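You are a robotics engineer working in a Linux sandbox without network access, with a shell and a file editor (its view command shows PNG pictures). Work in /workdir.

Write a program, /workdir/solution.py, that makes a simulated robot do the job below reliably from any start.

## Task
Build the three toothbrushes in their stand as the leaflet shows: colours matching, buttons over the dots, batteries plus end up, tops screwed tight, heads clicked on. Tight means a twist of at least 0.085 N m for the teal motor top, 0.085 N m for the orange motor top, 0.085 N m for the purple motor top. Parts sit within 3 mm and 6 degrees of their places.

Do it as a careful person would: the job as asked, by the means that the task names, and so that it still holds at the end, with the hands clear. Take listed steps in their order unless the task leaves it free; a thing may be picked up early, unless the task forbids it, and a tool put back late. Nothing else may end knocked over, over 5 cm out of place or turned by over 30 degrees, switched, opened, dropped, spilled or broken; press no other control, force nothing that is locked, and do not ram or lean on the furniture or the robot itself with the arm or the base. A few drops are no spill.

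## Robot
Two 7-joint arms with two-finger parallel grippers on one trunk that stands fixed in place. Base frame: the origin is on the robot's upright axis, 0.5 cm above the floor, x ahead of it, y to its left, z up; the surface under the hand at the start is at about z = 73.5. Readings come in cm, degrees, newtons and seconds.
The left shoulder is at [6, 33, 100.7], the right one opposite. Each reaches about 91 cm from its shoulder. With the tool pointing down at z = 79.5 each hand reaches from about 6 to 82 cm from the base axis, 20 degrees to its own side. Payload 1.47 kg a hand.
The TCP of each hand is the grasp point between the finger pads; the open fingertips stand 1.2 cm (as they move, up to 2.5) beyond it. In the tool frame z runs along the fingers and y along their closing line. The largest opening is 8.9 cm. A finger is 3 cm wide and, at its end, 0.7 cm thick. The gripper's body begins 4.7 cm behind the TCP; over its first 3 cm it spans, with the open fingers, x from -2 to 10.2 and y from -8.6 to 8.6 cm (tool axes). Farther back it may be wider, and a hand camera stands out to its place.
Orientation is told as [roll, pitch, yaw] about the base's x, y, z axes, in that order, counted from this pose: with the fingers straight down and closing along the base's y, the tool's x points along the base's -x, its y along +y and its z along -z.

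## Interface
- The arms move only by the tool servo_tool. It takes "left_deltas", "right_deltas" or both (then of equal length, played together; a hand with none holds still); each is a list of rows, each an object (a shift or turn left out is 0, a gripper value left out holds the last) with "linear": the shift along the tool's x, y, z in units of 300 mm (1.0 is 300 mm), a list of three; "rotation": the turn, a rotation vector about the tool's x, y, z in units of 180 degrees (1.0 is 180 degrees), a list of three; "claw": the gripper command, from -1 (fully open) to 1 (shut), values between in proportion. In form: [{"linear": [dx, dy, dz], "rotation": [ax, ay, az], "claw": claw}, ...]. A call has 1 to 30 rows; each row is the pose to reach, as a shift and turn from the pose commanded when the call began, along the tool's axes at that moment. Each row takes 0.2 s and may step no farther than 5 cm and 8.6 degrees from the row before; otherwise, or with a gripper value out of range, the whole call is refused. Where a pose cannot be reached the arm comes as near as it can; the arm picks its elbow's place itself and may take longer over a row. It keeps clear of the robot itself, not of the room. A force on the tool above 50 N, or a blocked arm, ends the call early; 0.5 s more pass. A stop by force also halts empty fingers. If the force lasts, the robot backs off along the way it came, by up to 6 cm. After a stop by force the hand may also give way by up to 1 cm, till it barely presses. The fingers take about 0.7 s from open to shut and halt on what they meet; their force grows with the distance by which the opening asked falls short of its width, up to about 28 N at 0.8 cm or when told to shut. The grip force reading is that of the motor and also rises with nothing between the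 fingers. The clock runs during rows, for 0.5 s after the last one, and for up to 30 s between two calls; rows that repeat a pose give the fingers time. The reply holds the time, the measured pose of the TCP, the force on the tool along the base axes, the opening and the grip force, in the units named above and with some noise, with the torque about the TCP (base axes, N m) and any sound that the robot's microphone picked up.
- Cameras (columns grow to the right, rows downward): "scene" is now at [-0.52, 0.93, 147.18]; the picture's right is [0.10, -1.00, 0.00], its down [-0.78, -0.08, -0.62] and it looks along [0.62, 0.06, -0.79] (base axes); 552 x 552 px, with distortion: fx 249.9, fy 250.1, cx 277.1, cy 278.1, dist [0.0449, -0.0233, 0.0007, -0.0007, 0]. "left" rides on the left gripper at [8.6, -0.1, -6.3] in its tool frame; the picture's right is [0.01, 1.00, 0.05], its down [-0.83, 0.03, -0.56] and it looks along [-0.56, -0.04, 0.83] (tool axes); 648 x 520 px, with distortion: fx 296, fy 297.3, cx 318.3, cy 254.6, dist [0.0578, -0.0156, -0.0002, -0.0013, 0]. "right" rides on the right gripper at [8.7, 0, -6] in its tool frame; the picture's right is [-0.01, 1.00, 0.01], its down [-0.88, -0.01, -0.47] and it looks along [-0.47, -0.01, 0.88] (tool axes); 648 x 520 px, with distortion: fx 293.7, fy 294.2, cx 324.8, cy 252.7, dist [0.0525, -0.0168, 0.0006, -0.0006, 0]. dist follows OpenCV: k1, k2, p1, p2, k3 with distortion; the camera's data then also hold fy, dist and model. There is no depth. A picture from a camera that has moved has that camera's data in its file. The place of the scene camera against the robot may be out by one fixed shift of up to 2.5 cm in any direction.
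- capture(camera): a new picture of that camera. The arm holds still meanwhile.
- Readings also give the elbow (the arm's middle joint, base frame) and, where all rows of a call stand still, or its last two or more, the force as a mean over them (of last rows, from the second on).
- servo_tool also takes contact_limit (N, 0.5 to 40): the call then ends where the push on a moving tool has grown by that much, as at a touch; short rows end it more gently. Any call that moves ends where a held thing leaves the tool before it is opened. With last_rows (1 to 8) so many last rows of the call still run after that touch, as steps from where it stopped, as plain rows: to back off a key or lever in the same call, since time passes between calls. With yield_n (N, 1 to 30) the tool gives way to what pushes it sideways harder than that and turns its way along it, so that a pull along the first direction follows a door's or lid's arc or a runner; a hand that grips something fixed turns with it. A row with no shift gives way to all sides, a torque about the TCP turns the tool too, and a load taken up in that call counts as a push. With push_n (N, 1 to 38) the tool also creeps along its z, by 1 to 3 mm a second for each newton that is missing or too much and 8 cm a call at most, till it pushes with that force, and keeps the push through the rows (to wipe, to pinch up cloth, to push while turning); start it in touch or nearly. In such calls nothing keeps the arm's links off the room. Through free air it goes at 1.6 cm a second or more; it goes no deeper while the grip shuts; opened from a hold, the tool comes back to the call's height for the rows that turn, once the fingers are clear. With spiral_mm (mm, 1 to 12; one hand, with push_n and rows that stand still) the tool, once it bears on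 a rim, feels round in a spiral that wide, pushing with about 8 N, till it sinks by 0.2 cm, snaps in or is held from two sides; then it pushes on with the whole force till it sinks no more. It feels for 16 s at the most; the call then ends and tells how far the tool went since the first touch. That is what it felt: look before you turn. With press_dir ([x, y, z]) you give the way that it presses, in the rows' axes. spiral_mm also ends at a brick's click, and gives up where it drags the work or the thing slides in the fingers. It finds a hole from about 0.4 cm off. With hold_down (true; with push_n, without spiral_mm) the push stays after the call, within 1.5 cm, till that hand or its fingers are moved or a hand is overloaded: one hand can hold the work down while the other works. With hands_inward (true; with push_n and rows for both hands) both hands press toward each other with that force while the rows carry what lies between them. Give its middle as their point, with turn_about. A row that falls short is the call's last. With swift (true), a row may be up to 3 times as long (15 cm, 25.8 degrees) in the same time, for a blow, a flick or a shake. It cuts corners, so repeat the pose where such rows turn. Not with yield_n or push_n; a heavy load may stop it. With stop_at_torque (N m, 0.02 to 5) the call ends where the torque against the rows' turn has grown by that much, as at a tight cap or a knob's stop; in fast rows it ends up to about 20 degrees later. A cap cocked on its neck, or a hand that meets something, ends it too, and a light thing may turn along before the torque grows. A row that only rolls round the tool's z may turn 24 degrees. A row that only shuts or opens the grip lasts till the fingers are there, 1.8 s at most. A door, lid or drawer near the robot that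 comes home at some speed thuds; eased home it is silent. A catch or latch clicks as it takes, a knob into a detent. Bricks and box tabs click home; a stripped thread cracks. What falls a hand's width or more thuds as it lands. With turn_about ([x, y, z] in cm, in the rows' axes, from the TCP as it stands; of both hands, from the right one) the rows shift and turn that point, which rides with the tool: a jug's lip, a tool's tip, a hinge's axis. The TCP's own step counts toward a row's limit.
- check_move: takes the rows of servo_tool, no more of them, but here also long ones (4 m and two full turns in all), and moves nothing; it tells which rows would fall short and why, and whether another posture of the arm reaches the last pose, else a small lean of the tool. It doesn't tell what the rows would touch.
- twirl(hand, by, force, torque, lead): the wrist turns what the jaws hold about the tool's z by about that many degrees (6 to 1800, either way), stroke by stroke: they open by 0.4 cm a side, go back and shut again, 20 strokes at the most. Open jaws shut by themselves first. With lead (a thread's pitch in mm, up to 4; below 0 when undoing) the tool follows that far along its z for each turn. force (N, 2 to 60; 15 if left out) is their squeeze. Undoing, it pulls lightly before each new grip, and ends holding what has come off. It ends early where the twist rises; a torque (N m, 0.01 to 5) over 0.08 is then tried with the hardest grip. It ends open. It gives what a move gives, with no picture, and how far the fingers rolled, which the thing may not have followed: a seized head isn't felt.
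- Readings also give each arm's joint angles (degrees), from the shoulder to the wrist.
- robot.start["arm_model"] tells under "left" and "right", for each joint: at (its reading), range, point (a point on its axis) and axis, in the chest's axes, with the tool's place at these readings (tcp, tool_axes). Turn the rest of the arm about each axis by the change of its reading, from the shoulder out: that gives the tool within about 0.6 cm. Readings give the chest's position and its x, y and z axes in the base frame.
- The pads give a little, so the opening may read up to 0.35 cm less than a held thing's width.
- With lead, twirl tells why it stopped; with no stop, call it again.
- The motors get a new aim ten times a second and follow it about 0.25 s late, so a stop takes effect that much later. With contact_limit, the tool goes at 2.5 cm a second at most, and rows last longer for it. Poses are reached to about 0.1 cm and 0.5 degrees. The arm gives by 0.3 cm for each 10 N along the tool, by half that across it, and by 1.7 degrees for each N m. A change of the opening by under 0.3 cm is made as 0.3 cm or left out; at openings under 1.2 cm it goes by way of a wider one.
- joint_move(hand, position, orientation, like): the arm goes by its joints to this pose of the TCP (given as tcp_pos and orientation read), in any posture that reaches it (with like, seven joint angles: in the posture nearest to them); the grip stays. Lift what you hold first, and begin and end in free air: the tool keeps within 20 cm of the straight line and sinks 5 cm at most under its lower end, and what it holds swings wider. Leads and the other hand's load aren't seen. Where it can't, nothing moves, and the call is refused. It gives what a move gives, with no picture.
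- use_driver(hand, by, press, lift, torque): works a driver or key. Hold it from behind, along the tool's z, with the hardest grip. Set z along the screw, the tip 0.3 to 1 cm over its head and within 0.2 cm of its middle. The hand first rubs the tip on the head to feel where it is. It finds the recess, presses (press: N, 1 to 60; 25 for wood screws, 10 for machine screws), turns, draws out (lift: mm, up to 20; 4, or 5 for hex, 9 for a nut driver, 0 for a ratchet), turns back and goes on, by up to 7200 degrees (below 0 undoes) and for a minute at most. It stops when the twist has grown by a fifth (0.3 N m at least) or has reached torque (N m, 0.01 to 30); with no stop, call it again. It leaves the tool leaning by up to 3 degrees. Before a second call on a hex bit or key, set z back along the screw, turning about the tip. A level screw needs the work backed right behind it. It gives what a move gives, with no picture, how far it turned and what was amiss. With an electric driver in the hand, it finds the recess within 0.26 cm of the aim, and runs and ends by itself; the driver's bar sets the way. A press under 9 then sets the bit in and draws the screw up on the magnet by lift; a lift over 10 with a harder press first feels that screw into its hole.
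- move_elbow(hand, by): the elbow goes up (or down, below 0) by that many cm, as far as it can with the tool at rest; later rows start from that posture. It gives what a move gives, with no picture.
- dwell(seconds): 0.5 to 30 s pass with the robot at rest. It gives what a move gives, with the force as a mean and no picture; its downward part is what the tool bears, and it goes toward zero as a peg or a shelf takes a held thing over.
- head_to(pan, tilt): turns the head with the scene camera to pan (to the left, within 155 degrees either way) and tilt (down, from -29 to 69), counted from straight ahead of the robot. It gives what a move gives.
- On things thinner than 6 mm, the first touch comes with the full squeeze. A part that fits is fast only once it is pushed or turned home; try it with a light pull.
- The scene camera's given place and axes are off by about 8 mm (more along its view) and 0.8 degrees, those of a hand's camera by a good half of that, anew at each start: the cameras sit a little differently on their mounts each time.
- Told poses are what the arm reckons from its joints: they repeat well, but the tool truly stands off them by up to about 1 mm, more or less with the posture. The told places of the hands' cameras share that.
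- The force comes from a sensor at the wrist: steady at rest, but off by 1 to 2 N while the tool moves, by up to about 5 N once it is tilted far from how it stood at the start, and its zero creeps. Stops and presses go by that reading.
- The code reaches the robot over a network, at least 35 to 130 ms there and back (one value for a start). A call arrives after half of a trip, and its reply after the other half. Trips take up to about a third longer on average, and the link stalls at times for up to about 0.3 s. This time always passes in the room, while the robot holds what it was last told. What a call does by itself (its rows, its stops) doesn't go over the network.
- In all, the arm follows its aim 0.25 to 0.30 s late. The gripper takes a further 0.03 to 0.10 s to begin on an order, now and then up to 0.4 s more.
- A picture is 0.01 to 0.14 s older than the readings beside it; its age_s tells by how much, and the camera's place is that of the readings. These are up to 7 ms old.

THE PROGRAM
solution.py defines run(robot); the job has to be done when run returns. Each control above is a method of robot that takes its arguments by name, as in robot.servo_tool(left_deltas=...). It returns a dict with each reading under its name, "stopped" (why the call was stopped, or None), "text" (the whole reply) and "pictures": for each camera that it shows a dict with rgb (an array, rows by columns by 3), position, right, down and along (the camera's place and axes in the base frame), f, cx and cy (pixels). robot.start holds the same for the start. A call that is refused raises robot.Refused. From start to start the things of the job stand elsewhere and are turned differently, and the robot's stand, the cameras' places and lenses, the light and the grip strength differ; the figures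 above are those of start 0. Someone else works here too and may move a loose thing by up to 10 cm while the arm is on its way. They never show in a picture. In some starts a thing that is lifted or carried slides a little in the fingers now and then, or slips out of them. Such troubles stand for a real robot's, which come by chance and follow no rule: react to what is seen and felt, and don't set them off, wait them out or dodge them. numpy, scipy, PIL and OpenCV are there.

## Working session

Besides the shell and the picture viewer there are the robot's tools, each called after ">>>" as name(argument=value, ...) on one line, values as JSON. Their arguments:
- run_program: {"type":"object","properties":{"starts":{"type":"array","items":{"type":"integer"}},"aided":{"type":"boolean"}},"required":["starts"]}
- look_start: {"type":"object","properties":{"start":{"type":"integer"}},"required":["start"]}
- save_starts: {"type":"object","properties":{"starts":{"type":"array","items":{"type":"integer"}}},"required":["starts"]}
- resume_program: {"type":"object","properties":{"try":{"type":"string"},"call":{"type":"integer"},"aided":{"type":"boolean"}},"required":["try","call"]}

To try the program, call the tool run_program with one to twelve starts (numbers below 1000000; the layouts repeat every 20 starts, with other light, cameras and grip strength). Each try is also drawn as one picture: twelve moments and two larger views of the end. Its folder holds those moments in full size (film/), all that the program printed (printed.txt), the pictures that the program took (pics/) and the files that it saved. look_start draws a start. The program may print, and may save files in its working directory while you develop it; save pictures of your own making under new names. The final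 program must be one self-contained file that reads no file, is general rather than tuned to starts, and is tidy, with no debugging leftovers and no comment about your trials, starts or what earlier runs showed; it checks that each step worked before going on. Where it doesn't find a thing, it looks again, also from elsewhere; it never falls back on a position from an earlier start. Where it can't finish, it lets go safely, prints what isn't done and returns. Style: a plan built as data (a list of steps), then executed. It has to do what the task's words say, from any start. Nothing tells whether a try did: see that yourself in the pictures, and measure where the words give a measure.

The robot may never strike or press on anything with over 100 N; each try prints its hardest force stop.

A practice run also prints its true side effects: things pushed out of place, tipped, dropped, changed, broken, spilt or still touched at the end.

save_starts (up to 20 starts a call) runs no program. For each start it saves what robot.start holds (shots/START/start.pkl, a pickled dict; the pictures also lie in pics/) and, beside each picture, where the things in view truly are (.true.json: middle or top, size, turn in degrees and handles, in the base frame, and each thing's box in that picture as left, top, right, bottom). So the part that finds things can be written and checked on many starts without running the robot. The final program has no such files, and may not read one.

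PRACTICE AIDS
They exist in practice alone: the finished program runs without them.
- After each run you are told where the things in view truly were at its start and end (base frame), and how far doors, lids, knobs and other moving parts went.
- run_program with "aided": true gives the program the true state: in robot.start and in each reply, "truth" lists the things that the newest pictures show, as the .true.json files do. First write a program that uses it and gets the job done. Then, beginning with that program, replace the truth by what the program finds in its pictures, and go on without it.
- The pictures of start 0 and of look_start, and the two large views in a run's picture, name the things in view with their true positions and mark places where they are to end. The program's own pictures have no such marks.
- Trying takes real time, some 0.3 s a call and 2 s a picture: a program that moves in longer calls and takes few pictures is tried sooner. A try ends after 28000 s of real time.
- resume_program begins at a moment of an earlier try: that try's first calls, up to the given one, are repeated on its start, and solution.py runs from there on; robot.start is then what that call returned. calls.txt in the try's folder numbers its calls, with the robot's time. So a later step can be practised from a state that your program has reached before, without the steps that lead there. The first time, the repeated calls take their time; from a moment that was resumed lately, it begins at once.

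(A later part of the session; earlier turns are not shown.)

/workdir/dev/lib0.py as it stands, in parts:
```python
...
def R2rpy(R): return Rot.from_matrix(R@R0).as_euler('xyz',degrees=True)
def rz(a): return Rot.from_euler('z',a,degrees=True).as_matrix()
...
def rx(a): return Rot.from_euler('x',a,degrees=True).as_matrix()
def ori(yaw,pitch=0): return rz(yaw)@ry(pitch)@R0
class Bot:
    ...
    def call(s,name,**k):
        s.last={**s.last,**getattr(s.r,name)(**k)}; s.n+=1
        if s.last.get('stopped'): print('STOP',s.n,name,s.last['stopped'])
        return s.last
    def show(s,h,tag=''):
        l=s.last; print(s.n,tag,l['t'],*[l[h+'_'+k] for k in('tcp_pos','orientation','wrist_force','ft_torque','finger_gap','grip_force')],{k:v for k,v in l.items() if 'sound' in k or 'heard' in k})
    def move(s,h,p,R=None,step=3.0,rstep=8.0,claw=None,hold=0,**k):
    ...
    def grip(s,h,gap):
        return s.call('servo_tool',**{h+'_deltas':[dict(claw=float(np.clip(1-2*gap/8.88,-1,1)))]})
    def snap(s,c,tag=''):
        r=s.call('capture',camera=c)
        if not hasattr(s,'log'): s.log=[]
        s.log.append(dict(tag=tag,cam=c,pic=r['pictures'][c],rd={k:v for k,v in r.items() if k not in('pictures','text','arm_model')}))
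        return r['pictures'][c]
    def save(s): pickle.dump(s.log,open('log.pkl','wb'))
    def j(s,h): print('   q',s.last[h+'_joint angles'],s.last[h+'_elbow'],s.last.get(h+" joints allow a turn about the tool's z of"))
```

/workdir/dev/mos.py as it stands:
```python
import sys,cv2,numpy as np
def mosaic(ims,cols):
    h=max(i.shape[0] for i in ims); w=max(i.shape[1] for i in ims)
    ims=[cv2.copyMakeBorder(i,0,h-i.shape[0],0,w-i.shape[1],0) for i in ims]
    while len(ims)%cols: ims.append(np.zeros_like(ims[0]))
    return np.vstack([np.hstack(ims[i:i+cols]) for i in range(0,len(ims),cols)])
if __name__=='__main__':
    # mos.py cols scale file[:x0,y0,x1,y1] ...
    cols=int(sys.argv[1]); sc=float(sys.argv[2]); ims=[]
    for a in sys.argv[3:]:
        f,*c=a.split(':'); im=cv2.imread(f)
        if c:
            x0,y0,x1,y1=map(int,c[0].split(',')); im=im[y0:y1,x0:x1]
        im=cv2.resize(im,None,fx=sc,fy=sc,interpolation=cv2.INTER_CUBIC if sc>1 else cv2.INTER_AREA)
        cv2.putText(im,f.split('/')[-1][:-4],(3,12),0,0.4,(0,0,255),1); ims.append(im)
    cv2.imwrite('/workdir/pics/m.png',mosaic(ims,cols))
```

View /workdir/runs/005_start0/film.png

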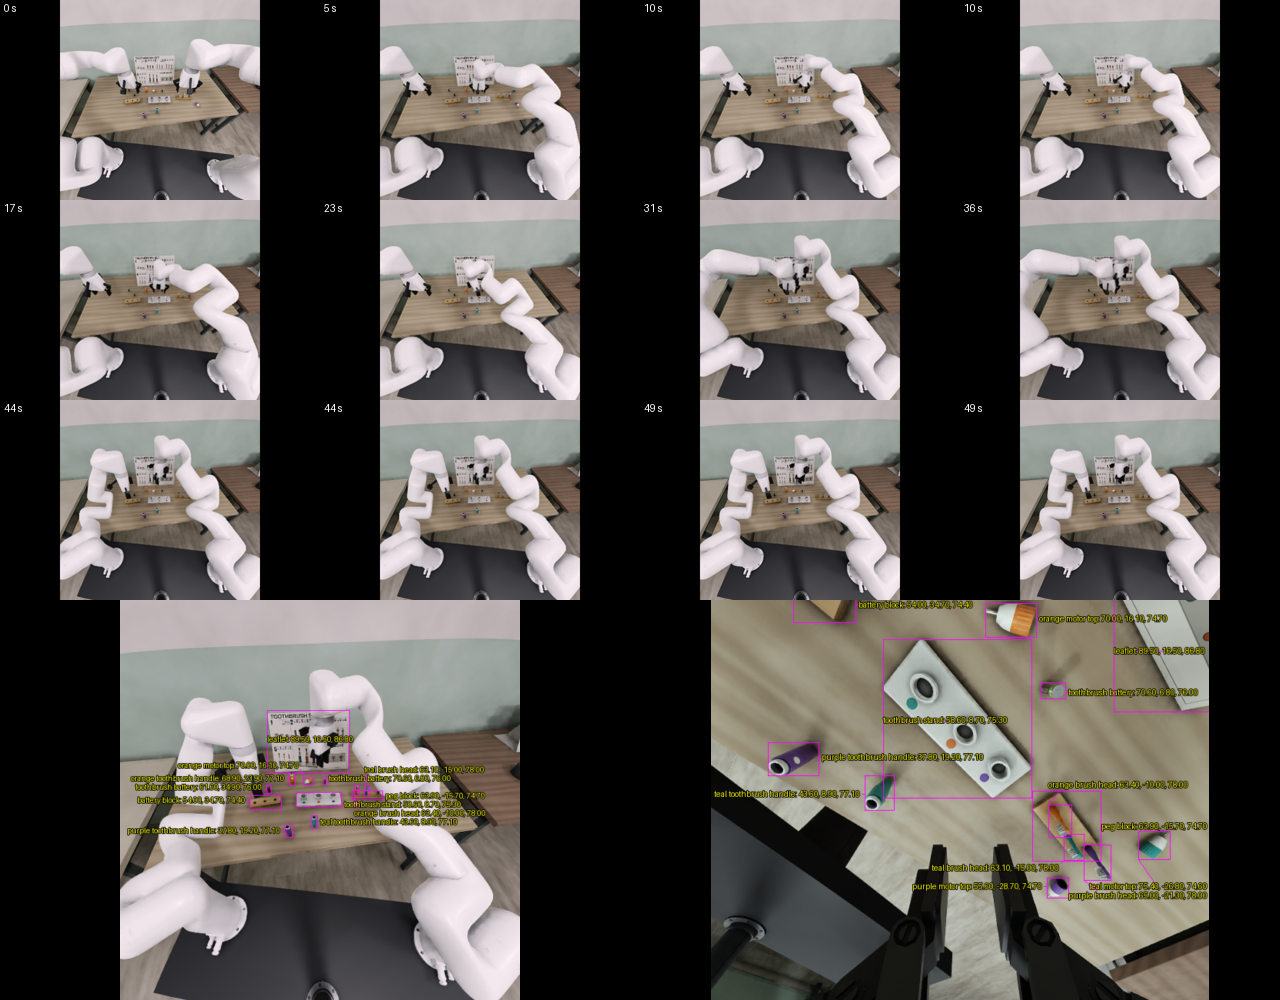

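```bash
cd /workdir; cat > dev/truth.py <<'E'
import json,numpy as np
def truth(s):
    T={}
    for c in ['scene','left','right']:
        for t in json.load(open(f'/workdir/shots/{s}/pics/000_{c}.true.json'))['things']:
            T[(t['name'],tuple(t['centre']))]=t
    return list(T.values())
E
python3 - <<'E'
import sys; sys.path.insert(0,'dev')
from truth import *
SH=np.array([[6,33],[6,-33]])
d=lambda p:'%d/%d'%tuple(np.round(np.linalg.norm(SH-np.array(p[:2]),axis=1)))
for s in range(20):
    L=truth(s); st=[t for t in L if 'stand' in t['name']][0]
    a=np.radians(st['yaw']); u=np.array([np.cos(a),np.sin(a)]); k=st['size'][0]/23
    print(s,'sock',*[d(np.array(st['centre'][:2])+u*7.5*k*i) for i in(-1,0,1)],*[w for n in('handle','battery','top','head') for w in ['|',n[:4]]+[d(t['centre']) for t in L if t['name'].endswith(n)]])
E
```

```text
0 sock 54/71 58/67 62/64 | hand 45/56 64/85 35/61 | batt 56/88 62/98 70/76 | top 92/70 66/81 79/50 | head 75/60 72/62 80/60
1 sock 61/74 54/70 46/66 | hand 40/80 63/87 52/46 | batt 50/93 34/62 35/69 | top 61/66 58/52 90/60 | head 66/45 72/41 69/40
2 sock 72/63 66/56 61/50 | hand 45/40 70/36 54/78 | batt 43/52 51/43 50/73 | top 92/53 76/45 99/48 | head 86/42 87/41 80/41
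3 sock 57/48 63/53 69/59 | hand 50/65 42/79 71/89 | batt 72/93 42/65 69/79 | top 76/34 73/39 83/74 | head 77/56 79/54 79/50
4 sock 62/48 56/50 50/54 | hand 76/60 46/74 61/69 | batt 68/69 65/86 54/88 | top 79/36 71/39 82/68 | head 73/46 85/52 78/47
5 sock 45/36 53/35 61/36 | hand 38/70 30/58 32/65 | batt 26/70 29/49 36/58 | top 69/27 61/56 68/50 | head 76/45 75/48 79/45
6 sock 50/42 44/46 38/51 | hand 46/84 57/54 62/55 | batt 51/57 34/70 55/49 | top 68/46 47/62 85/49 | head 78/55 71/58 74/58
7 sock 62/57 61/62 60/69 | hand 39/63 50/54 69/71 | batt 48/73 36/71 64/90 | top 84/53 73/56 74/46 | head 84/74 87/68 84/72
8 sock 59/63 66/63 72/63 | hand 45/58 48/62 51/42 | batt 33/58 62/72 57/49 | top 69/50 101/68 80/37 | head 73/49 84/54 80/53
9 sock 62/69 65/65 69/61 | hand 82/82 33/69 79/75 | batt 74/82 54/48 53/55 | top 93/56 61/51 71/51 | head 82/67 84/66 88/69
10 sock 63/41 59/46 55/51 | hand 61/96 52/82 63/68 | batt 41/75 70/76 66/76 | top 68/57 58/30 66/61 | head 84/50 80/51 79/55
11 sock 61/56 68/61 76/67 | hand 85/89 58/87 53/75 | batt 63/87 66/69 67/81 | top 103/76 79/45 87/70 | head 83/56 80/60 83/53
12 sock 54/61 57/56 62/51 | hand 42/43 47/48 64/71 | batt 63/81 31/65 48/81 | top 72/56 86/41 50/42 | head 80/53 87/52 83/53
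13 sock 63/54 55/54 48/56 | hand 29/62 67/71 65/84 | batt 34/62 42/64 48/79 | top 63/36 89/54 70/35 | head 90/67 84/65 93/66
14 sock 81/71 78/64 75/57 | hand 46/74 50/75 48/50 | batt 56/46 58/67 55/71 | top 67/43 84/61 79/51 | head 99/66 93/61 88/60
15 sock 42/53 48/57 54/63 | hand 34/64 30/80 34/78 | batt 37/73 53/89 53/77 | top 56/46 69/54 75/55 | head 65/40 68/41 62/36
16 sock 60/65 66/65 72/66 | hand 35/70 39/64 57/87 | batt 39/59 51/64 28/65 | top 95/52 84/61 52/53 | head 61/42 68/43 72/46
17 sock 54/61 48/57 42/52 | hand 65/44 43/82 30/59 | batt 60/89 74/68 50/49 | top 59/56 55/33 66/37 | head 74/51 79/54 86/57
18 sock 67/52 69/46 72/40 | hand 75/61 37/68 37/53 | batt 67/64 58/54 66/69 | top 86/55 76/30 62/29 | head 82/47 87/43 85/46
19 sock 71/64 76/71 82/79 | hand 75/85 54/60 68/79 | batt 46/67 47/75 53/74 | top 77/50 67/48 89/58 | head 83/60 83/64 82/68
```

>>> save_starts(starts=[20,21,39,59,100019,777])

```text
shots/20: start.pkl, pics/000_scene.true.json, pics/000_right.true.json, pics/000_left.true.json
shots/21: start.pkl, pics/000_scene.true.json, pics/000_right.true.json, pics/000_left.true.json
shots/39: start.pkl, pics/000_scene.true.json, pics/000_right.true.json, pics/000_left.true.json
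shots/59: start.pkl, pics/000_scene.true.json, pics/000_right.true.json, pics/000_left.true.json
shots/100019: start.pkl, pics/000_scene.true.json, pics/000_right.true.json, pics/000_left.true.json
shots/777: start.pkl, pics/000_scene.true.json, pics/000_right.true.json, pics/000_left.true.json
```

```bash
cd /workdir; python3 - <<'E'
import sys,pickle; sys.path.insert(0,'dev')
from truth import *
for s in [0,20,1,21,19,39,59,100019,17,777]:
    L=sorted(truth(s),key=lambda t:t['name'])
    print(s,*[(t['centre'],t['yaw'],t['size'][2]) for t in L if t['name'] in('toothbrush stand','teal toothbrush handle','teal motor top','teal brush head')])
for s in range(0,20,2):
    d=pickle.load(open(f'shots/{s}/start.pkl','rb'))
    print(s,d['chest position'],d['arm_model']['left']['point'][0],[(np.round(d['pictures'][h]['position']-d[h+'_tcp_pos'],1).tolist(),d['pictures'][h]['along'].round(2).tolist(),d['pictures'][h]['f']) for h in('left','right')],d['pictures']['scene']['f'])
E
```

```text
0 ([63.1, -15.0, 78.0], -80.0, 6.7) ([75.4, -26.8, 74.6], 76.0, 5.4) ([43.6, 8.9, 77.1], 4.0, 7.2) ([58.6, 8.7, 75.3], -81.0, 3.5)
20 ([63.1, -15.0, 78.0], -80.0, 6.7) ([75.4, -26.8, 74.6], 76.0, 5.4) ([43.6, 8.9, 77.1], 4.0, 7.2) ([58.6, 8.7, 75.3], -82.0, 3.5)
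1 ([48.3, -18.1, 79.1], -102.0, 6.9) ([60.1, 5.2, 75.7], -105.0, 5.5) ([45.9, 35.9, 78.2], -178.0, 7.4) ([56.6, 14.8, 76.3], 167.0, 3.6)
21 ([48.3, -18.1, 79.1], -102.0, 6.9) ([60.1, 5.2, 75.7], -105.0, 5.5) ([45.9, 35.9, 78.2], -178.0, 7.4) ([56.6, 14.8, 76.3], 167.0, 3.6)
19 ([65.8, -23.9, 78.0], -99.0, 6.9) ([55.6, -26.2, 74.5], 52.0, 5.5) ([78.3, 11.9, 77.0], 84.0, 7.4) ([71.8, -5.1, 75.1], 12.0, 3.6)
39 ([65.8, -23.9, 78.0], -99.0, 6.9) ([55.6, -26.2, 74.5], 52.0, 5.5) ([78.3, 11.9, 77.0], 84.0, 7.4) ([71.8, -5.1, 75.1], 12.0, 3.6)
59 ([65.8, -23.9, 78.0], -99.0, 6.9) ([55.6, -26.2, 74.5], 52.0, 5.5) ([78.3, 11.9, 77.0], 84.0, 7.4) ([71.8, -5.1, 75.1], 12.0, 3.6)
100019 ([65.8, -23.9, 78.0], -99.0, 6.9) ([55.6, -26.2, 74.5], 52.0, 5.5) ([78.3, 11.9, 77.0], 84.0, 7.4) ([71.8, -5.1, 75.1], 12.0, 3.6)
17 ([55.4, -21.7, 78.7], -73.0, 6.4) ([53.5, -2.7, 75.5], 96.0, 5.1) ([47.6, -17.3, 77.8], -145.0, 6.9) ([46.0, 7.0, 76.0], 175.0, 3.4)
777 ([55.4, -21.7, 78.7], -73.0, 6.4) ([53.5, -2.7, 75.5], 96.0, 5.1) ([47.6, -17.3, 77.8], -145.0, 6.9) ([46.0, 7.0, 76.0], 175.0, 3.4)
0 [-0.02, -0.01, 100.7] [6.0, 33.0, 0.0] [([-8.6, -0.1, 6.3], [0.56, -0.03, -0.83], 296.0), ([-8.7, -0.0, 6.1], [0.47, -0.01, -0.88], 293.7)] 249.9
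2 [0.0, -0.01, 100.7] [6.0, 33.0, 0.0] [([-9.0, 0.0, 6.2], [0.53, -0.04, -0.85], 267.4), ([-8.6, -0.5, 6.2], [0.55, 0.04, -0.83], 283.2)] 272.6
4 [0.01, 0.0, 100.7] [6.0, 33.0, 0.0] [([-8.9, -0.1, 6.1], [0.57, -0.05, -0.82], 284.8), ([-8.5, 0.1, 6.2], [0.56, 0.02, -0.83], 262.1)] 270.9
6 [0.01, 0.0, 100.71] [6.0, 33.0, 0.0] [([-8.5, 0.6, 6.2], [0.57, -0.05, -0.82], 287.7), ([-8.5, -0.1, 6.0], [0.58, -0.01, -0.82], 265.6)] 226.9
8 [-0.0, 0.02, 100.7] [6.0, 33.0, 0.0] [([-9.0, -0.0, 6.3], [0.5, 0.07, -0.86], 280.4), ([-8.9, -0.3, 6.1], [0.5, -0.01, -0.87], 303.1)] 252.9
10 [0.01, -0.01, 100.71] [6.0, 33.0, 0.0] [([-8.4, 0.4, 6.1], [0.52, 0.04, -0.85], 308.8), ([-9.1, -0.3, 6.2], [0.5, 0.01, -0.87], 288.6)] 242.1
12 [-0.0, 0.01, 100.71] [6.0, 33.0, 0.0] [([-9.4, -0.1, 6.1], [0.46, -0.06, -0.89], 303.0), ([-8.6, 0.2, 6.6], [0.54, -0.02, -0.84], 287.6)] 233.4
14 [0.0, 0.01, 100.7] [6.0, 33.0, 0.0] [([-9.0, 0.4, 5.7], [0.45, 0.04, -0.89], 251.5), ([-9.5, 0.3, 6.4], [0.48, 0.01, -0.88], 265.1)] 239.6
16 [-0.0, 0.01, 100.72] [6.0, 33.0, 0.0] [([-9.2, -0.4, 6.3], [0.47, -0.05, -0.88], 294.2), ([-9.3, 0.2, 6.2], [0.58, -0.01, -0.82], 288.3)] 204.1
18 [0.01, -0.01, 100.7] [6.0, 33.0, 0.0] [([-8.7, 0.1, 6.4], [0.44, 0.02, -0.9], 286.3), ([-9.0, -0.5, 6.6], [0.47, 0.0, -0.88], 297.4)] 289.1
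```

```bash
cd /workdir; cat >> dev/lib0.py <<'E'
    def go(s,h,p,R):
        k=Kin(s.r.start,h); q=k.ik(np.array(p,float),R)
        assert q is not None,(h,p)
        return s.call('joint_move',hand=h,position=list(map(float,p)),orientation=list(R2rpy(R)),like=list(q))
class Kin:
    def __init__(s,start,h):
        m=start['arm_model'][h]; c=np.array(start['chest position'])
        s.at=np.array(m['at']); s.rng=np.array(m['range']); s.pt=np.array(m['point'])+c; s.ax=np.array(m['axis']); s.tcp=np.array(m['tcp'])+c; s.R=np.array(m['tool_axes']).T
    def fk(s,q):
        R=np.eye(3); t=np.zeros(3); P=[];A=[]
        for p,a,T in zip(s.pt,s.ax,Rot.from_rotvec(s.ax*np.radians(q-s.at)[:,None]).as_matrix()):
            P.append(R@p+t); A.append(R@a); t=t+R@(p-T@p); R=R@T
        p=R@s.tcp+t; A=np.array(A)
        return p,R@s.R,np.vstack([np.cross(A,p-np.array(P)).T,30*A.T]),P
    def ik(s,p,R):
        d=p-s.pt[0]; az=np.degrees(np.arctan2(d[1],d[0]))*s.ax[0,2]
        q=np.array([az,20,0,110,0,45,0.])
        _,Rq,_,_=s.fk(q); M=Rq.T@R
        q[6]=np.degrees(np.arctan2(M[1,0]-M[0,1],M[0,0]+M[1,1]))*np.sign(s.ax[6]@s.R[:,2])
        for i in range(60):
            pq,Rq,J,_=s.fk(q); e=np.r_[p-pq,30*Rot.from_matrix(R@Rq.T).as_rotvec()]
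            Ji=J.T@np.linalg.inv(J@J.T+np.eye(6)); n=np.radians(q)*[0,0,-.5,0,-.1,0,0]
            dq=np.degrees(Ji@e+(n-Ji@J@n)*(i<45)); q=q+dq/max(1,abs(dq).max()/20); q[3]=max(q[3],28)
        q[6]=(q[6]+180)%360-180
        return q if np.linalg.norm(e)<.05 and (q>s.rng[:,0]).all() and (q<s.rng[:,1]).all() else None
E
cat dev/lib0.py > solution.py; cat >> solution.py <<'E'
import time
def run(robot):
    b=Bot(robot)
    c=np.array([58.6,8.7,0])
    def go(h,p,R):
        q=Kin(robot.start,h).ik(np.array(p,float),R)
        if q is None or q[3]<40: print('no ik'); return False
        b.go(h,p,R); b.show(h); b.j(h); print('    ',np.round(q,1)); return True
    go('left',[35,50,100],ori(-90))
    for h,park in(('right',[35,-50,100]),('left',[35,50,100])):
        for y in [0,-60,-120,-180,-240,-290]:
            if go(h,c+[0,0,86],ori(y)): b.call('dwell',seconds=0.5); b.show(h); b.snap(h,'cal')
            if go(h,c+[0,0,88]+rz(y)@[5,0,0],ori(y,20)@rx(15 if y%120 else -15)): b.snap(h,'cal')
        go(h,c+[-5,0,100],ori(-120)); b.snap(h,'cal')
        go(h,c+[0,0,81],ori(-120)); b.snap(h,'cal')
        go(h,park,ori(-120))
    go('right',[55,-5,100],ori(-130)); b.grip('right',2.5)
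    go('left',[38,9,96],ori(-40,-55)); b.snap('left','g')
    go('right',[55,-5,100],ori(-40)); b.snap('left','g')
    go('right',[55,-5,100],ori(-220)); b.snap('left','g'); b.show('right')
    b.snap('scene')
    b.save()
E
```

```text
(no output)
```

>>> run_program(starts=[0], aided=true)

```text
start 0: the program ran to its end; ended at 90 s after 67 calls; force stops 0; side effects: none; picture: runs/007_start0/film.png
truly, at the start (base frame, cm): toothbrush stand middle [58.6, 8.7, 75.3], turned -81.0 degrees; teal toothbrush handle middle [43.6, 8.9, 77.1], turned 4.0 degrees; toothbrush battery middle [61.6, 34.9, 76.0], turned -151.0 degrees; orange toothbrush handle middle [68.9, 23.9, 77.1], turned -70.0 degrees; toothbrush battery middle [67.5, 42.7, 76.0], turned 0.0 degrees; purple toothbrush handle middle [37.8, 19.2, 77.1], turned 69.0 degrees; toothbrush battery middle [70.6, 6.8, 76.0], turned -31.0 degrees; teal motor top middle [75.4, -26.8, 74.6], turned 76.0 degrees; teal brush head middle [63.1, -15.0, 78.0], turned -80.0 degrees; orange motor top middle [70.0, 16.1, 74.7], turned 131.0 degrees; orange brush head middle [63.4, -10.0, 78.0], turned -90.0 degrees; purple motor top middle [55.6, -28.7, 74.7], turned -143.0 degrees; purple brush head middle [65.0, -21.3, 78.0], turned -99.0 degrees; battery block middle [54.0, 34.7, 74.4], turned -73.0 degrees; peg block middle [63.9, -15.7, 74.7], turned -85.0 degrees
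truly, at the end (base frame, cm): toothbrush stand middle [58.6, 8.7, 75.3], turned -81.0 degrees; teal toothbrush handle middle [43.6, 8.9, 77.1], turned 4.0 degrees; toothbrush battery middle [61.6, 34.9, 76.0], turned -151.0 degrees; orange toothbrush handle middle [68.9, 23.9, 77.1], turned -70.0 degrees; toothbrush battery middle [67.5, 42.7, 76.0], turned 0.0 degrees; purple toothbrush handle middle [37.8, 19.2, 77.1], turned 69.0 degrees; toothbrush battery middle [70.6, 6.8, 76.0], turned -31.0 degrees; teal motor top middle [75.4, -26.8, 74.6], turned 76.0 degrees; teal brush head middle [63.1, -15.0, 78.0], turned -80.0 degrees; orange motor top middle [70.0, 16.1, 74.7], turned 131.0 degrees; orange brush head middle [63.4, -10.0, 78.0], turned -90.0 degrees; purple motor top middle [55.6, -28.7, 74.7], turned -143.0 degrees; purple brush head middle [65.0, -21.3, 78.0], turned -99.0 degrees; peg block middle [63.9, -15.7, 74.7], turned -85.0 degrees; battery block middle [54.0, 34.7, 74.4], turned -73.0 degrees; leaflet middle [89.5, 16.5, 86.8], turned -80.0 degrees
0.3, -0.1, 0.1] [0.02, -0.04, 0.0] 8.88 0.2 {}
   q [23.3, 27.1, 1.8, 98.6, -1.0, 54.4, -34.4] [22.5, 25.74, 124.4] None
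     [ 24.8  27.1  -0.   98.6  -0.   54.3 -35.2]
46  63.4 [58.56, 8.68, 85.99] [0.0, -0.1, 120.1] [-0.6, 0.2, 0.4] [-0.02, -0.08, 0.0] 8.88 0.1 {}
48  65.0 [56.07, 13.04, 88.04] [14.9, 20.1, 120.1] [-0.3, -0.6, 0.4] [0.11, -0.04, 0.01] 8.88 0.0 {}
   q [10.2, 17.5, 3.4, 112.1, 30.7, 52.0, -68.7] [19.5, 30.19, 127.09] None
     [ 11.3  17.7   2.2 111.9  31.   52.3 -68.9]
50  66.7 [58.64, 8.71, 85.94] [0.1, 0.0, 69.9] [-0.1, 0.4, 0.3] [-0.07, 0.0, 0.0] 8.88 0.1 {}
   q [25.4, 27.2, -0.7, 98.5, 0.4, 54.3, -85.5] [22.41, 25.28, 124.29] None
     [ 24.8  27.1  -0.   98.6  -0.   54.3 -85.2]
51  67.7 [58.65, 8.72, 86.03] [0.0, 0.0, 70.0] [-0.3, 0.1, 0.1] [-0.01, -0.04, 0.0] 8.88 0.0 {}
53  69.2 [60.29, 13.42, 88.03] [-15.1, 19.9, 69.9] [-0.1, 0.0, 0.1] [0.02, -0.02, 0.02] 8.88 0.1 {}
   q [11.0, 18.4, 3.7, 113.3, 32.1, 39.0, -116.6] [19.91, 29.99, 126.9] None
     [  11.8   18.5    2.8  113.1   32.5   39.3 -116.8]
55  74.0 [53.59, 8.7, 99.97] [-0.1, -0.1, -120.0] [0.0, -0.2, 0.1] [0.03, 0.01, 0.0] 8.88 0.1 {}
   q [26.4, 11.5, 0.7, 97.3, -0.1, 71.3, 87.1] [15.79, 28.1, 128.39] None
     [27.  11.4 -0.  97.4 -0.  71.2 87. ]
57  75.3 [58.56, 8.71, 80.97] [-0.2, -0.1, -120.1] [-0.5, 0.1, -0.3] [-0.01, -0.06, 0.01] 8.88 0.1 {}
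   q [24.8, 31.6, 0.0, 100.6, 0.2, 48.1, 84.6] [24.0, 24.7, 122.91] None
     [ 24.8  31.5  -0.  100.7  -0.   47.8  84.8]
59  77.3 [34.95, 49.97, 100.0] [0.1, -0.1, -120.0] [-0.4, -0.3, 0.2] [0.03, -0.03, 0.0] 8.88 0.0 {}
   q [-29.9, -27.5, -0.5, 137.5, -0.1, 69.9, 29.7] [-1.72, 28.59, 129.11] None
     [-30.4 -27.3   0.  137.4  -0.   69.9  29.6]
60  80.3 [55.04, -5.09, 99.97] [0.0, 0.2, -129.9] [0.0, -0.5, -0.1] [0.08, 0.0, 0.0] 8.88 0.1 {}
   q [28.3, 17.3, 1.6, 89.5, -0.4, 73.0, -20.2] [18.01, -26.41, 127.1] None
     [ 29.8  17.5  -0.   89.1  -0.   73.4 -20.3]
no ik
63  85.0 [54.98, -5.01, 100.0] [0.1, 0.2, -40.0] [0.5, -0.3, 0.3] [0.06, 0.07, 0.0] 2.48 0.1 {}
   q [28.2, 17.5, 1.7, 89.2, -0.3, 73.3, -110.1] [18.12, -26.3, 127.09] [200.0, -160.0]
     [  29.7   17.5   -0.    89.1   -0.    73.4 -110.3]
65  89.4 [55.01, -4.98, 100.0] [-0.1, 0.1, 140.0] [-0.1, -0.4, 0.0] [0.06, -0.03, 0.0] 2.48 0.0 {}
   q [31.7, 17.5, -2.2, 89.2, 0.6, 73.2, 69.4] [17.91, -25.9, 127.1] [200.0, -160.0]
     [29.8 17.5 -0.  89.1 -0.  73.4 69.7]
66  89.4 [55.01, -4.98, 100.0] [-0.1, 0.1, 140.0] [-0.1, -0.4, 0.0] [0.06, -0.03, 0.0] 2.48 0.0 {}
```

```bash
cd /workdir; ls runs/007_start0; cat > dev/cal0.py <<'E'
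import sys; sys.path.insert(0,'/workdir/dev')
from lib0 import *
from scipy.optimize import least_squares
np.set_printoptions(suppress=True,precision=3,linewidth=170)
L=pickle.load(open('/workdir/runs/007_start0/log.pkl','rb'))
print({k:v for k,v in L[0]['rd'].items() if k!='truth'},{k:v for k,v in L[0]['pic'].items() if k!='rgb'})
def proj(pic,P,x=np.zeros(6)):
    R=np.array([pic['right'],pic['down'],pic['along']]).T
    C=pic['position']+R@x[:3]; R=R@Rot.from_rotvec(x[3:6],degrees=True).as_matrix()
    Q=(P-C)@R; u=Q[:,0]/Q[:,2]; v=Q[:,1]/Q[:,2]; r2=u*u+v*v; k1,k2,p1,p2,k3=pic['dist']
    g=1+k1*r2+k2*r2*r2
    a=u*g+2*p1*u*v+p2*(r2+2*u*u); b=v*g+p1*(r2+2*v*v)+2*p2*u*v
    f=1+(x[6]/100 if len(x)>6 else 0); c=x[7:9] if len(x)>7 else [0,0]
    return np.c_[a*pic['f']*f+pic['cx'],b*pic['fy']*f+pic['cy']]+c
def dot(pic,uv):
    im=pic['rgb'].astype(np.float32); hsv=cv2.cvtColor(pic['rgb'],cv2.COLOR_RGB2HSV)
    m=((hsv[...,1]>100)&(hsv[...,2]>50)).astype(np.uint8); n,lab,st,ce=cv2.connectedComponentsWithStats(m)
    d=np.linalg.norm(ce-uv,axis=1)+1e3*(st[:,4]<40); i=d.argmin()
    if d[i]>25 or i==0: return None
    M=(lab==i).astype(np.uint8); k=np.ones((3,3),np.uint8)
    ci=np.median(im[cv2.erode(M,k,iterations=2)>0],0); D=cv2.dilate(M,k,iterations=3); co=np.median(im[(cv2.dilate(D,k)>D)],0)
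    w=np.linalg.pinv(np.c_[ci,co])[0]; a=np.clip((im@w-.2)/.6,0,1)*D
    mo=cv2.moments(a); return np.array([mo['m10'],mo['m01']])/mo['m00']
a=np.radians(-81.4); u=np.array([np.cos(a),np.sin(a),0]); v=np.array([-u[1],u[0],0])
D0=np.array([[58.6,8.7,75]+u*7.2*i-v*2 for i in(-1,0,1)])
CAL={}
for h in('right','left'):
    O=[(l['pic'],i,dot(l['pic'],proj(l['pic'],D0)[i])) for l in L if l['cam']==h and l['tag']=='cal' for i in range(3)]
    O=[o for o in O if o[2] is not None]
    for n in(6,7,9):
        f=lambda x:np.concatenate([proj(p,x[n:].reshape(3,3)[[i]],x[:n])[0]-uv for p,i,uv in O])
        r=least_squares(f,np.r_[np.zeros(n),D0.ravel()],loss='soft_l1',f_scale=.5)
        print(h,len(O),'rms',np.sqrt((r.fun**2).mean()).round(2),np.median(abs(r.fun)).round(2),r.x[:n],r.x[n:]); CAL[h,n]=r.x[:n]
    print(r.fun.round(1))
pickle.dump(CAL,open('/workdir/dev/cal0.pkl','wb'))
E
python3 dev/cal0.py
```

```text
calls.txt
film
film.png
log.pkl
pics
printed.txt
solution.py
{'stopped': None, 't': 8.7, 'left_tcp_pos': [35.02, 50.02, 100.02], 'left_orientation': [0.0, 0.2, -90.0], 'left_wrist_force': [-0.2, 0.2, 0.3], 'left_ft_torque': [-0.03, -0.04, 0.01], 'left_finger_gap': 8.88, 'left_grip_force': 0.0, 'left_joint angles': [-29.1, -27.5, -1.0, 137.5, -0.7, 69.8, 60.3], 'left_elbow': [-1.79, 28.81, 129.09], 'right_tcp_pos': [58.6, 8.65, 86.09], 'right_orientation': [0.1, 0.1, 0.0], 'right_wrist_force': [0.2, -0.4, 0.1], 'right_ft_torque': [0.07, 0.03, 0.0], 'right_finger_gap': 8.88, 'right_grip_force': 0.0, 'right_joint angles': [37.0, 46.8, 2.2, 66.2, -1.6, 67.1, -140.8], 'right_elbow': [25.8, -17.78, 116.9], 'chest position': [-0.02, -0.01, 100.7], 'chest axes': [[1.0, 0.0, 0.0], [0.0, 1.0, 0.0], [0.0, 0.0, 1.0]], 'head pan, tilt': [5.5, 51.8], 'left_mean force': [-0.23, 0.04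, 0.26], 'right_mean force': [0.16, -0.29, 0.09], 'taken': ''} {'position': array([49.91,  8.65, 92.14]), 'right': array([ 0.011,  1.   , -0.008]), 'down': array([ 0.885, -0.006,  0.466]), 'along': array([ 0.466, -0.012, -0.885]), 'f': 293.7, 'cx': 324.8, 'cy': 252.7, 'fy': 294.2, 'dist': array([ 0.052, -0.017,  0.001, -0.001,  0.   ]), 'model': 'radial', 'age_s': 0.112}
right 27 rms 0.5 0.19 [-0.135 -0.221 -1.1    0.013 -0.555  0.343] [55.127 15.596 75.156 56.203  8.415 75.088 57.27   1.217 75.114]
right 27 rms 0.5 0.19 [-0.135 -0.222 -1.098  0.013 -0.555  0.343 -0.011] [55.127 15.596 75.155 56.203  8.415 75.088 57.27   1.217 75.114]
right 27 rms 0.46 0.17 [-0.086 -0.123 -1.141 -0.722 -0.611  0.507  0.223  0.452  5.186] [55.163 15.572 75.211 56.205  8.425 75.105 57.245  1.257 75.167]
[ 0.2  0.4 -0.  -0.1  0.2  0.2 -0.8  0.3 -0.2  0.1  0.4  0.   0.1  0.4 -0.   0.  -0.2  0.2 -0.2 -0.  -0.2 -0.1 -0.4 -0.7 -0.4 -2.6 -0.1 -0.  -0.3 -0.2 -0.2  0.   0.6
  0.   0.2  0.   0.5  0.1  0.2  0.2  0.1 -0.1 -0.2 -0.4 -0.1  0.1  0.1 -0.1  0.2  0.1  0.1 -1.   0.3  0.5]
left 35 rms 0.61 0.3 [-0.291 -0.322 -0.158  0.037 -0.127  0.01 ] [55.109 15.59  75.033 56.24   8.342 74.952 57.359  1.075 74.962]
left 35 rms 0.55 0.32 [-0.249 -0.372  0.112 -0.095 -0.253  0.07  -1.405] [55.13  15.583 75.055 56.242  8.348 74.94  57.353  1.096 74.992]
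left 35 rms 0.55 0.29 [-0.228 -0.388  0.147 -0.06  -0.151  0.111 -1.572  0.93  -0.389] [55.135 15.588 75.055 56.24   8.35  74.935 57.345  1.093 74.988]
[ 0.2  0.8 -0.   0.1  0.   0.5 -0.7  0.1 -0.2 -0.2  0.2 -0.3 -0.5  0.1 -0.2 -0.5 -0.4 -0.4  0.   0.   0.4 -0.2  0.4 -0.5 -0.9 -1.   1.  -1.9 -0.3  0.7 -0.6  0.6 -1.2
  1.   0.3  0.  -0.3 -0.  -0.   0.5  0.1  0.2 -0.4  0.4 -0.3  0.2  0.1  0.1 -0.  -0.2 -0.3 -0.5  0.  -0.4  0.4 -0.6  0.6 -1.3  0.3  0.3  0.1 -0.   0.  -0.   1.  -0.5
  1.   0.6  0.1  0.8]
```

```bash
cd /workdir; cat > dev/geo0.py <<'E'
import io,contextlib
with contextlib.redirect_stdout(io.StringIO()): from cal0 import *
from mos import mosaic
def plane(l,o,u,v,w,hh,k=60,grid=True):
    X,Y=np.meshgrid(np.arange(w[0],w[1],1/k),np.arange(hh[1],hh[0],-1/k))
    P=o+X.reshape(-1,1)*u+Y.reshape(-1,1)*v
    uv=proj(l['pic'],P,CAL[l['cam'],7]).astype(np.float32).reshape(*X.shape,2)
    im=cv2.remap(l['pic']['rgb'][...,::-1].copy(),uv[...,0],uv[...,1],cv2.INTER_CUBIC)
    for x in np.arange(np.ceil(w[0]),w[1],.5):
        for y in np.arange(np.ceil(hh[0]),hh[1],.5):
            cv2.circle(im,(int(round((x-w[0])*k)),int(round((hh[1]-y)*k))),2 if x==0 and y==0 else 1,(0,0,255) if x%1==0 and y%1==0 else (0,255,255),-1)
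    return im
if __name__=='__main__':
    a=np.radians(-81.35); u=np.array([np.cos(a),np.sin(a),0]); v=np.array([-u[1],u[0],0])
    ims=[plane(l,np.array([56.24,8.35,76.95]),u,v,(-2.5,2.5),(0,5.5)) for l in L if l['cam']=='left' and l['tag']=='cal'][:12]
    cv2.imwrite('/workdir/pics/m.png',mosaic(ims[1:11],5))
E
cd dev; python3 geo0.py
```

```text
(no output)
```

View /workdir/pics/m.png

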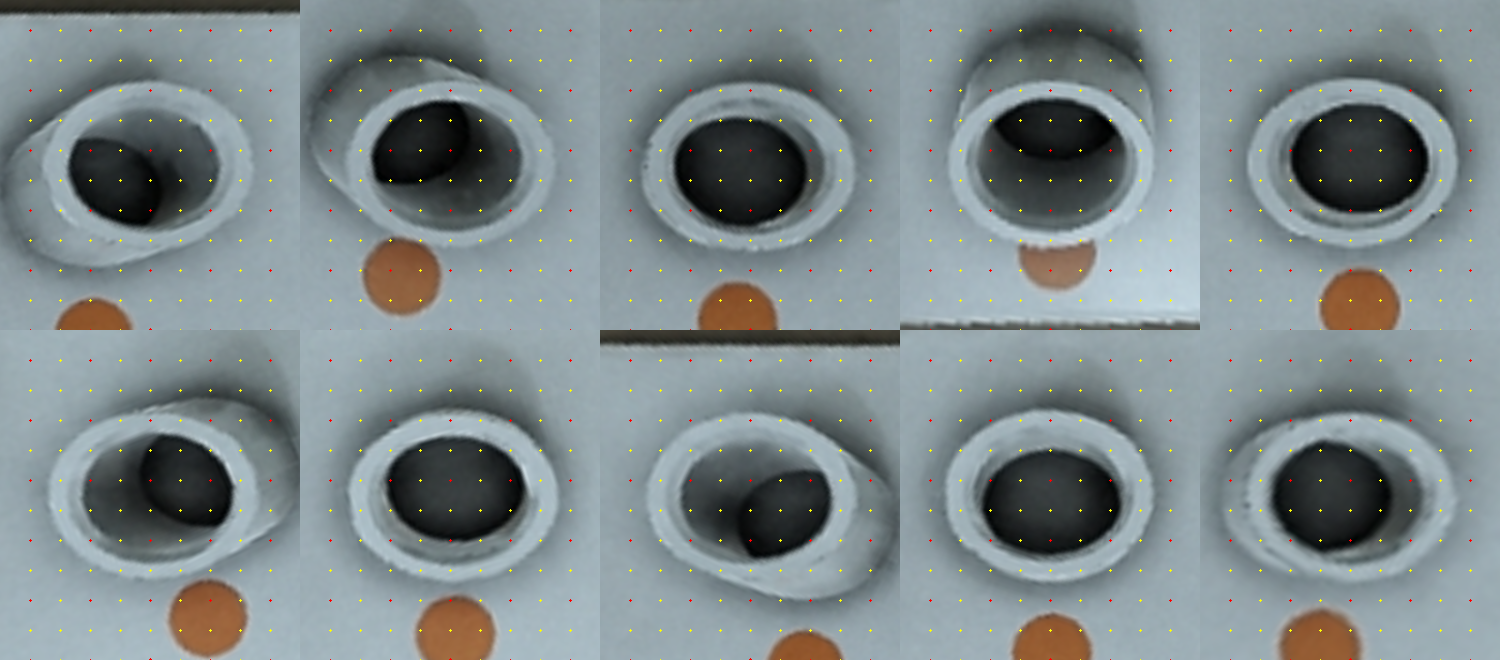

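```bash
cd /workdir; cat dev/lib0.py > solution.py; cat >> solution.py <<'E'
def run(robot):
    b=Bot(robot); L,R='left','right'
    b.go(R,[60,-8,98],ori(-130)); b.grip(R,2.5)
    b.go(L,[50,6,93],ori(-220,35)); b.j(L); b.call('dwell',seconds=.5); b.snap(L,'g')
    b.go(R,[60,-8,98],ori(-220)); b.call('dwell',seconds=.5); b.snap(L,'g')
    b.go(R,[60,-8,98],ori(-310)); b.call('dwell',seconds=.5); b.snap(L,'g'); b.snap(R,'g')
    b.grip(R,0); b.snap(L,'g');b.snap(R,'g'); b.show(R); b.grip(R,8.88)
    b.go(R,[60,-18,90],ori(90,-35)); b.j(R)
    S=np.array([60.08,1.49,0])
    b.go(L,[37.8,19.2,88],ori(0)); b.grip(L,4.5)
    b.move(L,[37.8,19.2,79.8],ori(0),step=2); b.show(L,'at')
    for i in range(3): b.move(L,[37.8,19.2,79.8],ori(0)); b.show(L,'again')
    for i in range(2): b.call('servo_tool',left_deltas=[{}]); b.show(L,'still')
    b.snap(L); b.grip(L,0); b.show(L,'gripped'); b.snap(L)
    b.move(L,[37.8,19.2,92],ori(0)); b.snap(L)
    Rg=ori(-150.35)
    b.go(L,S+[0,0,90],Rg); b.move(L,S+[0,0,83.8],Rg,hold=1); b.show(L); b.move(L,S+[0,0,83.8],Rg,hold=1); b.show(L);b.snap(L); b.snap(R)
    b.move(L,S+[0,0,80],Rg,step=.2,contact_limit=5); b.show(L,'in'); b.snap(R)
    b.grip(L,3.6); b.show(L); b.move(L,S+[0,0,88],Rg); b.snap(L); b.snap(R)
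    print([t for t in b.last['truth'] if 'purple tooth' in t['name']])
    b.go(L,[61.6,34.9,88],ori(-90)); b.move(L,[61.6,34.9,79.4],ori(-90),step=2,hold=1); b.snap(L); b.grip(L,0); b.show(L,'batt');b.snap(L)
    b.move(L,[61.6,34.9,92]); b.go(L,S+[0,0,92],Rg); b.move(L,S+[0,0,88.8],Rg,hold=1); b.show(L); b.snap(L); b.snap(R)
    b.move(L,S+[0,0,84.8],Rg,step=.2,contact_limit=4); b.show(L,'in'); b.snap(R)
    b.grip(L,3.0); b.show(L); b.move(L,S+[0,0,88],Rg); b.snap(L); b.snap(R)
    print([t for t in b.last['truth'] if 'batt' in t['name']])
    b.go(L,[35,45,100],ori(-120))
    b.save()
E
```

```text
(no output)
```

>>> run_program(starts=[0], aided=true)

```text
start 0: the program ran to its end; ended at 65 s after 58 calls; force stops 0; side effects: none; picture: runs/008_start0/film.png
truly, at the start (base frame, cm): toothbrush stand middle [58.6, 8.7, 75.3], turned -81.0 degrees; teal toothbrush handle middle [43.6, 8.9, 77.1], turned 4.0 degrees; toothbrush battery middle [61.6, 34.9, 76.0], turned -151.0 degrees; orange toothbrush handle middle [68.9, 23.9, 77.1], turned -70.0 degrees; toothbrush battery middle [67.5, 42.7, 76.0], turned 0.0 degrees; purple toothbrush handle middle [37.8, 19.2, 77.1], turned 69.0 degrees; toothbrush battery middle [70.6, 6.8, 76.0], turned -31.0 degrees; teal motor top middle [75.4, -26.8, 74.6], turned 76.0 degrees; teal brush head middle [63.1, -15.0, 78.0], turned -80.0 degrees; orange motor top middle [70.0, 16.1, 74.7], turned 131.0 degrees; orange brush head middle [63.4, -10.0, 78.0], turned -90.0 degrees; purple motor top middle [55.6, -28.7, 74.7], turned -143.0 degrees; purple brush head middle [65.0, -21.3, 78.0], turned -99.0 degrees; battery block middle [54.0, 34.7, 74.4], turned -73.0 degrees; peg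 block middle [63.9, -15.7, 74.7], turned -85.0 degrees
truly, at the end (base frame, cm): toothbrush stand middle [58.6, 8.7, 75.3], turned -81.0 degrees; teal toothbrush handle middle [43.6, 8.9, 77.1], turned 4.0 degrees; toothbrush battery middle [60.1, 1.5, 81.0], turned 152.0 degrees; orange toothbrush handle middle [68.9, 23.9, 77.1], turned -70.0 degrees; toothbrush battery middle [67.5, 42.7, 76.0], turned 0.0 degrees; purple toothbrush handle middle [60.0, 1.5, 78.7], turned -81.0 degrees; toothbrush battery middle [70.6, 6.8, 76.0], turned -31.0 degrees; teal brush head middle [63.1, -15.0, 78.0], turned -80.0 degrees; orange motor top middle [70.0, 16.1, 74.7], turned 131.0 degrees; orange brush head middle [63.4, -10.0, 78.0], turned -90.0 degrees; purple motor top middle [55.6, -28.7, 74.7], turned -143.0 degrees; purple brush head middle [65.0, -21.3, 78.0], turned -99.0 degrees; peg block middle [63.9, -15.7, 74.7], turned -85.0 degrees; battery block middle [54.0, 34.7, 74.4], turned -73.0 degrees
 -0.6, -0.2] [0.08, 0.02, 0.0] 0.0 22.5 {}
   q [-0.4, 20.3, 4.6, 107.3, 40.9, 57.4, 69.9] [21.1, -32.69, 126.4] [20.0, -350.0]
20 at 27.1 [37.8, 19.25, 79.79] [0.0, 0.1, 0.0] [0.0, 0.1, 0.3] [-0.01, 0.01, 0.01] 4.51 0.0 {}
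21 again 27.8 [37.81, 19.17, 79.77] [-0.1, 0.0, 0.0] [-0.3, 0.0, 0.1] [0.01, -0.05, 0.0] 4.51 0.0 {}
22 again 28.6 [37.83, 19.17, 79.88] [-0.1, 0.0, 0.0] [0.1, -0.3, 0.2] [0.05, 0.01, 0.0] 4.51 0.1 {}
23 again 29.4 [37.8, 19.25, 79.79] [0.4, 0.0, 0.0] [-0.2, -0.4, 0.1] [0.06, -0.03, 0.0] 4.51 0.1 {}
24 still 30.2 [37.8, 19.25, 79.81] [0.4, 0.0, 0.0] [-0.4, -0.2, 0.4] [0.02, -0.06, 0.0] 4.51 0.1 {}
25 still 31.0 [37.8, 19.25, 79.8] [0.4, 0.0, 0.0] [-0.3, -0.5, 0.1] [0.07, -0.04, 0.01] 4.51 0.1 {}
27 gripped 32.0 [37.79, 19.21, 79.8] [0.4, 0.0, 0.0] [-0.3, -0.4, -0.1] [0.04, -0.04, 0.0] 2.39 28.2 {}
32  40.1 [60.05, 1.49, 83.74] [-0.1, 0.0, -150.3] [-0.1, -0.3, 0.5] [0.05, -0.01, 0.01] 2.39 27.9 {}
33  41.1 [60.19, 1.51, 83.8] [0.0, 0.0, -150.0] [-0.1, 0.0, 0.0] [0.0, -0.02, 0.0] 2.39 27.9 {}
STOP 36 servo_tool stopped in row 17 (left hand): the force on the tool changed by as much as was asked; the commanded pose now lies on the row's line, as far along as the tool got
36 in 45.1 [60.12, 1.51, 81.36] [0.2, 0.1, -150.3] [0.3, 0.4, 0.1] [0.01, -0.05, 0.0] 2.39 28.1 {}
38  46.2 [60.1, 1.48, 81.34] [0.2, 0.0, -150.3] [0.0, 0.1, 0.0] [-0.02, 0.0, 0.0] 3.59 0.0 {}
[{'name': 'purple toothbrush handle', 'centre': [60.0, 1.5, 78.7], 'size': [2.4, 2.4, 7.2], 'yaw': -81.0, 'tilt': 0, 'foot_top_z': [75.1, 82.3]}]
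45 batt 51.9 [61.58, 34.89, 79.32] [0.0, 0.4, -90.1] [-0.1, -0.3, 0.3] [0.05, -0.04, 0.0] 1.36 27.9 {}
49  56.2 [60.13, 1.66, 88.75] [0.0, 0.1, -150.3] [-0.1, -0.1, 0.0] [0.02, 0.0, 0.01] 1.36 27.9 {}
52 in 60.9 [60.07, 1.41, 84.85] [0.0, 0.1, -150.3] [-0.1, -0.2, -0.4] [0.04, -0.02, 0.01] 1.36 27.6 {}
54  62.0 [60.08, 1.42, 84.85] [0.0, 0.1, -150.3] [0.1, -0.2, -0.2] [0.03, 0.02, 0.0] 3.04 0.1 {}
[{'name': 'toothbrush battery', 'centre': [60.1, 1.5, 81.0], 'size': [1.4, 1.4, 4.9], 'yaw': 152.0, 'tilt': 0, 'foot_top_z': [78.6, 83.5]}, {'name': 'toothbrush battery', 'centre': [67.5, 42.7, 76.0], 'size': [1.4, 1.4, 4.9], 'yaw': 0.0, 'tilt': 0, 'foot_top_z': [73.5, 78.4]}, {'name': 'toothbrush battery', 'centre': [70.6, 6.8, 76.0], 'size': [1.4, 1.4, 4.9], 'yaw': -31.0, 'tilt': 0, 'foot_top_z': [73.5, 78.4]}, {'name': 'battery block', 'centre': [54.0, 34.7, 74.4], 'size': [14.6, 4.9, 1.8], 'yaw': -73.0, 'tilt': 0, 'foot_top_z': [73.5, 75.3]}]
```

```bash
cd /workdir; python3 dev/mos.py 3 0.9 $(ls runs/008_start0/pics/*.png | grep -v 000_ | head -6); cp pics/m.png pics/m1.png;  python3 dev/mos.py 5 1 $(ls runs/008_start0/pics/*.png | grep -v 000_ | tail -n +7 | sed 's/$/:180,160,480,520/')
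```

```text
(no output)
```

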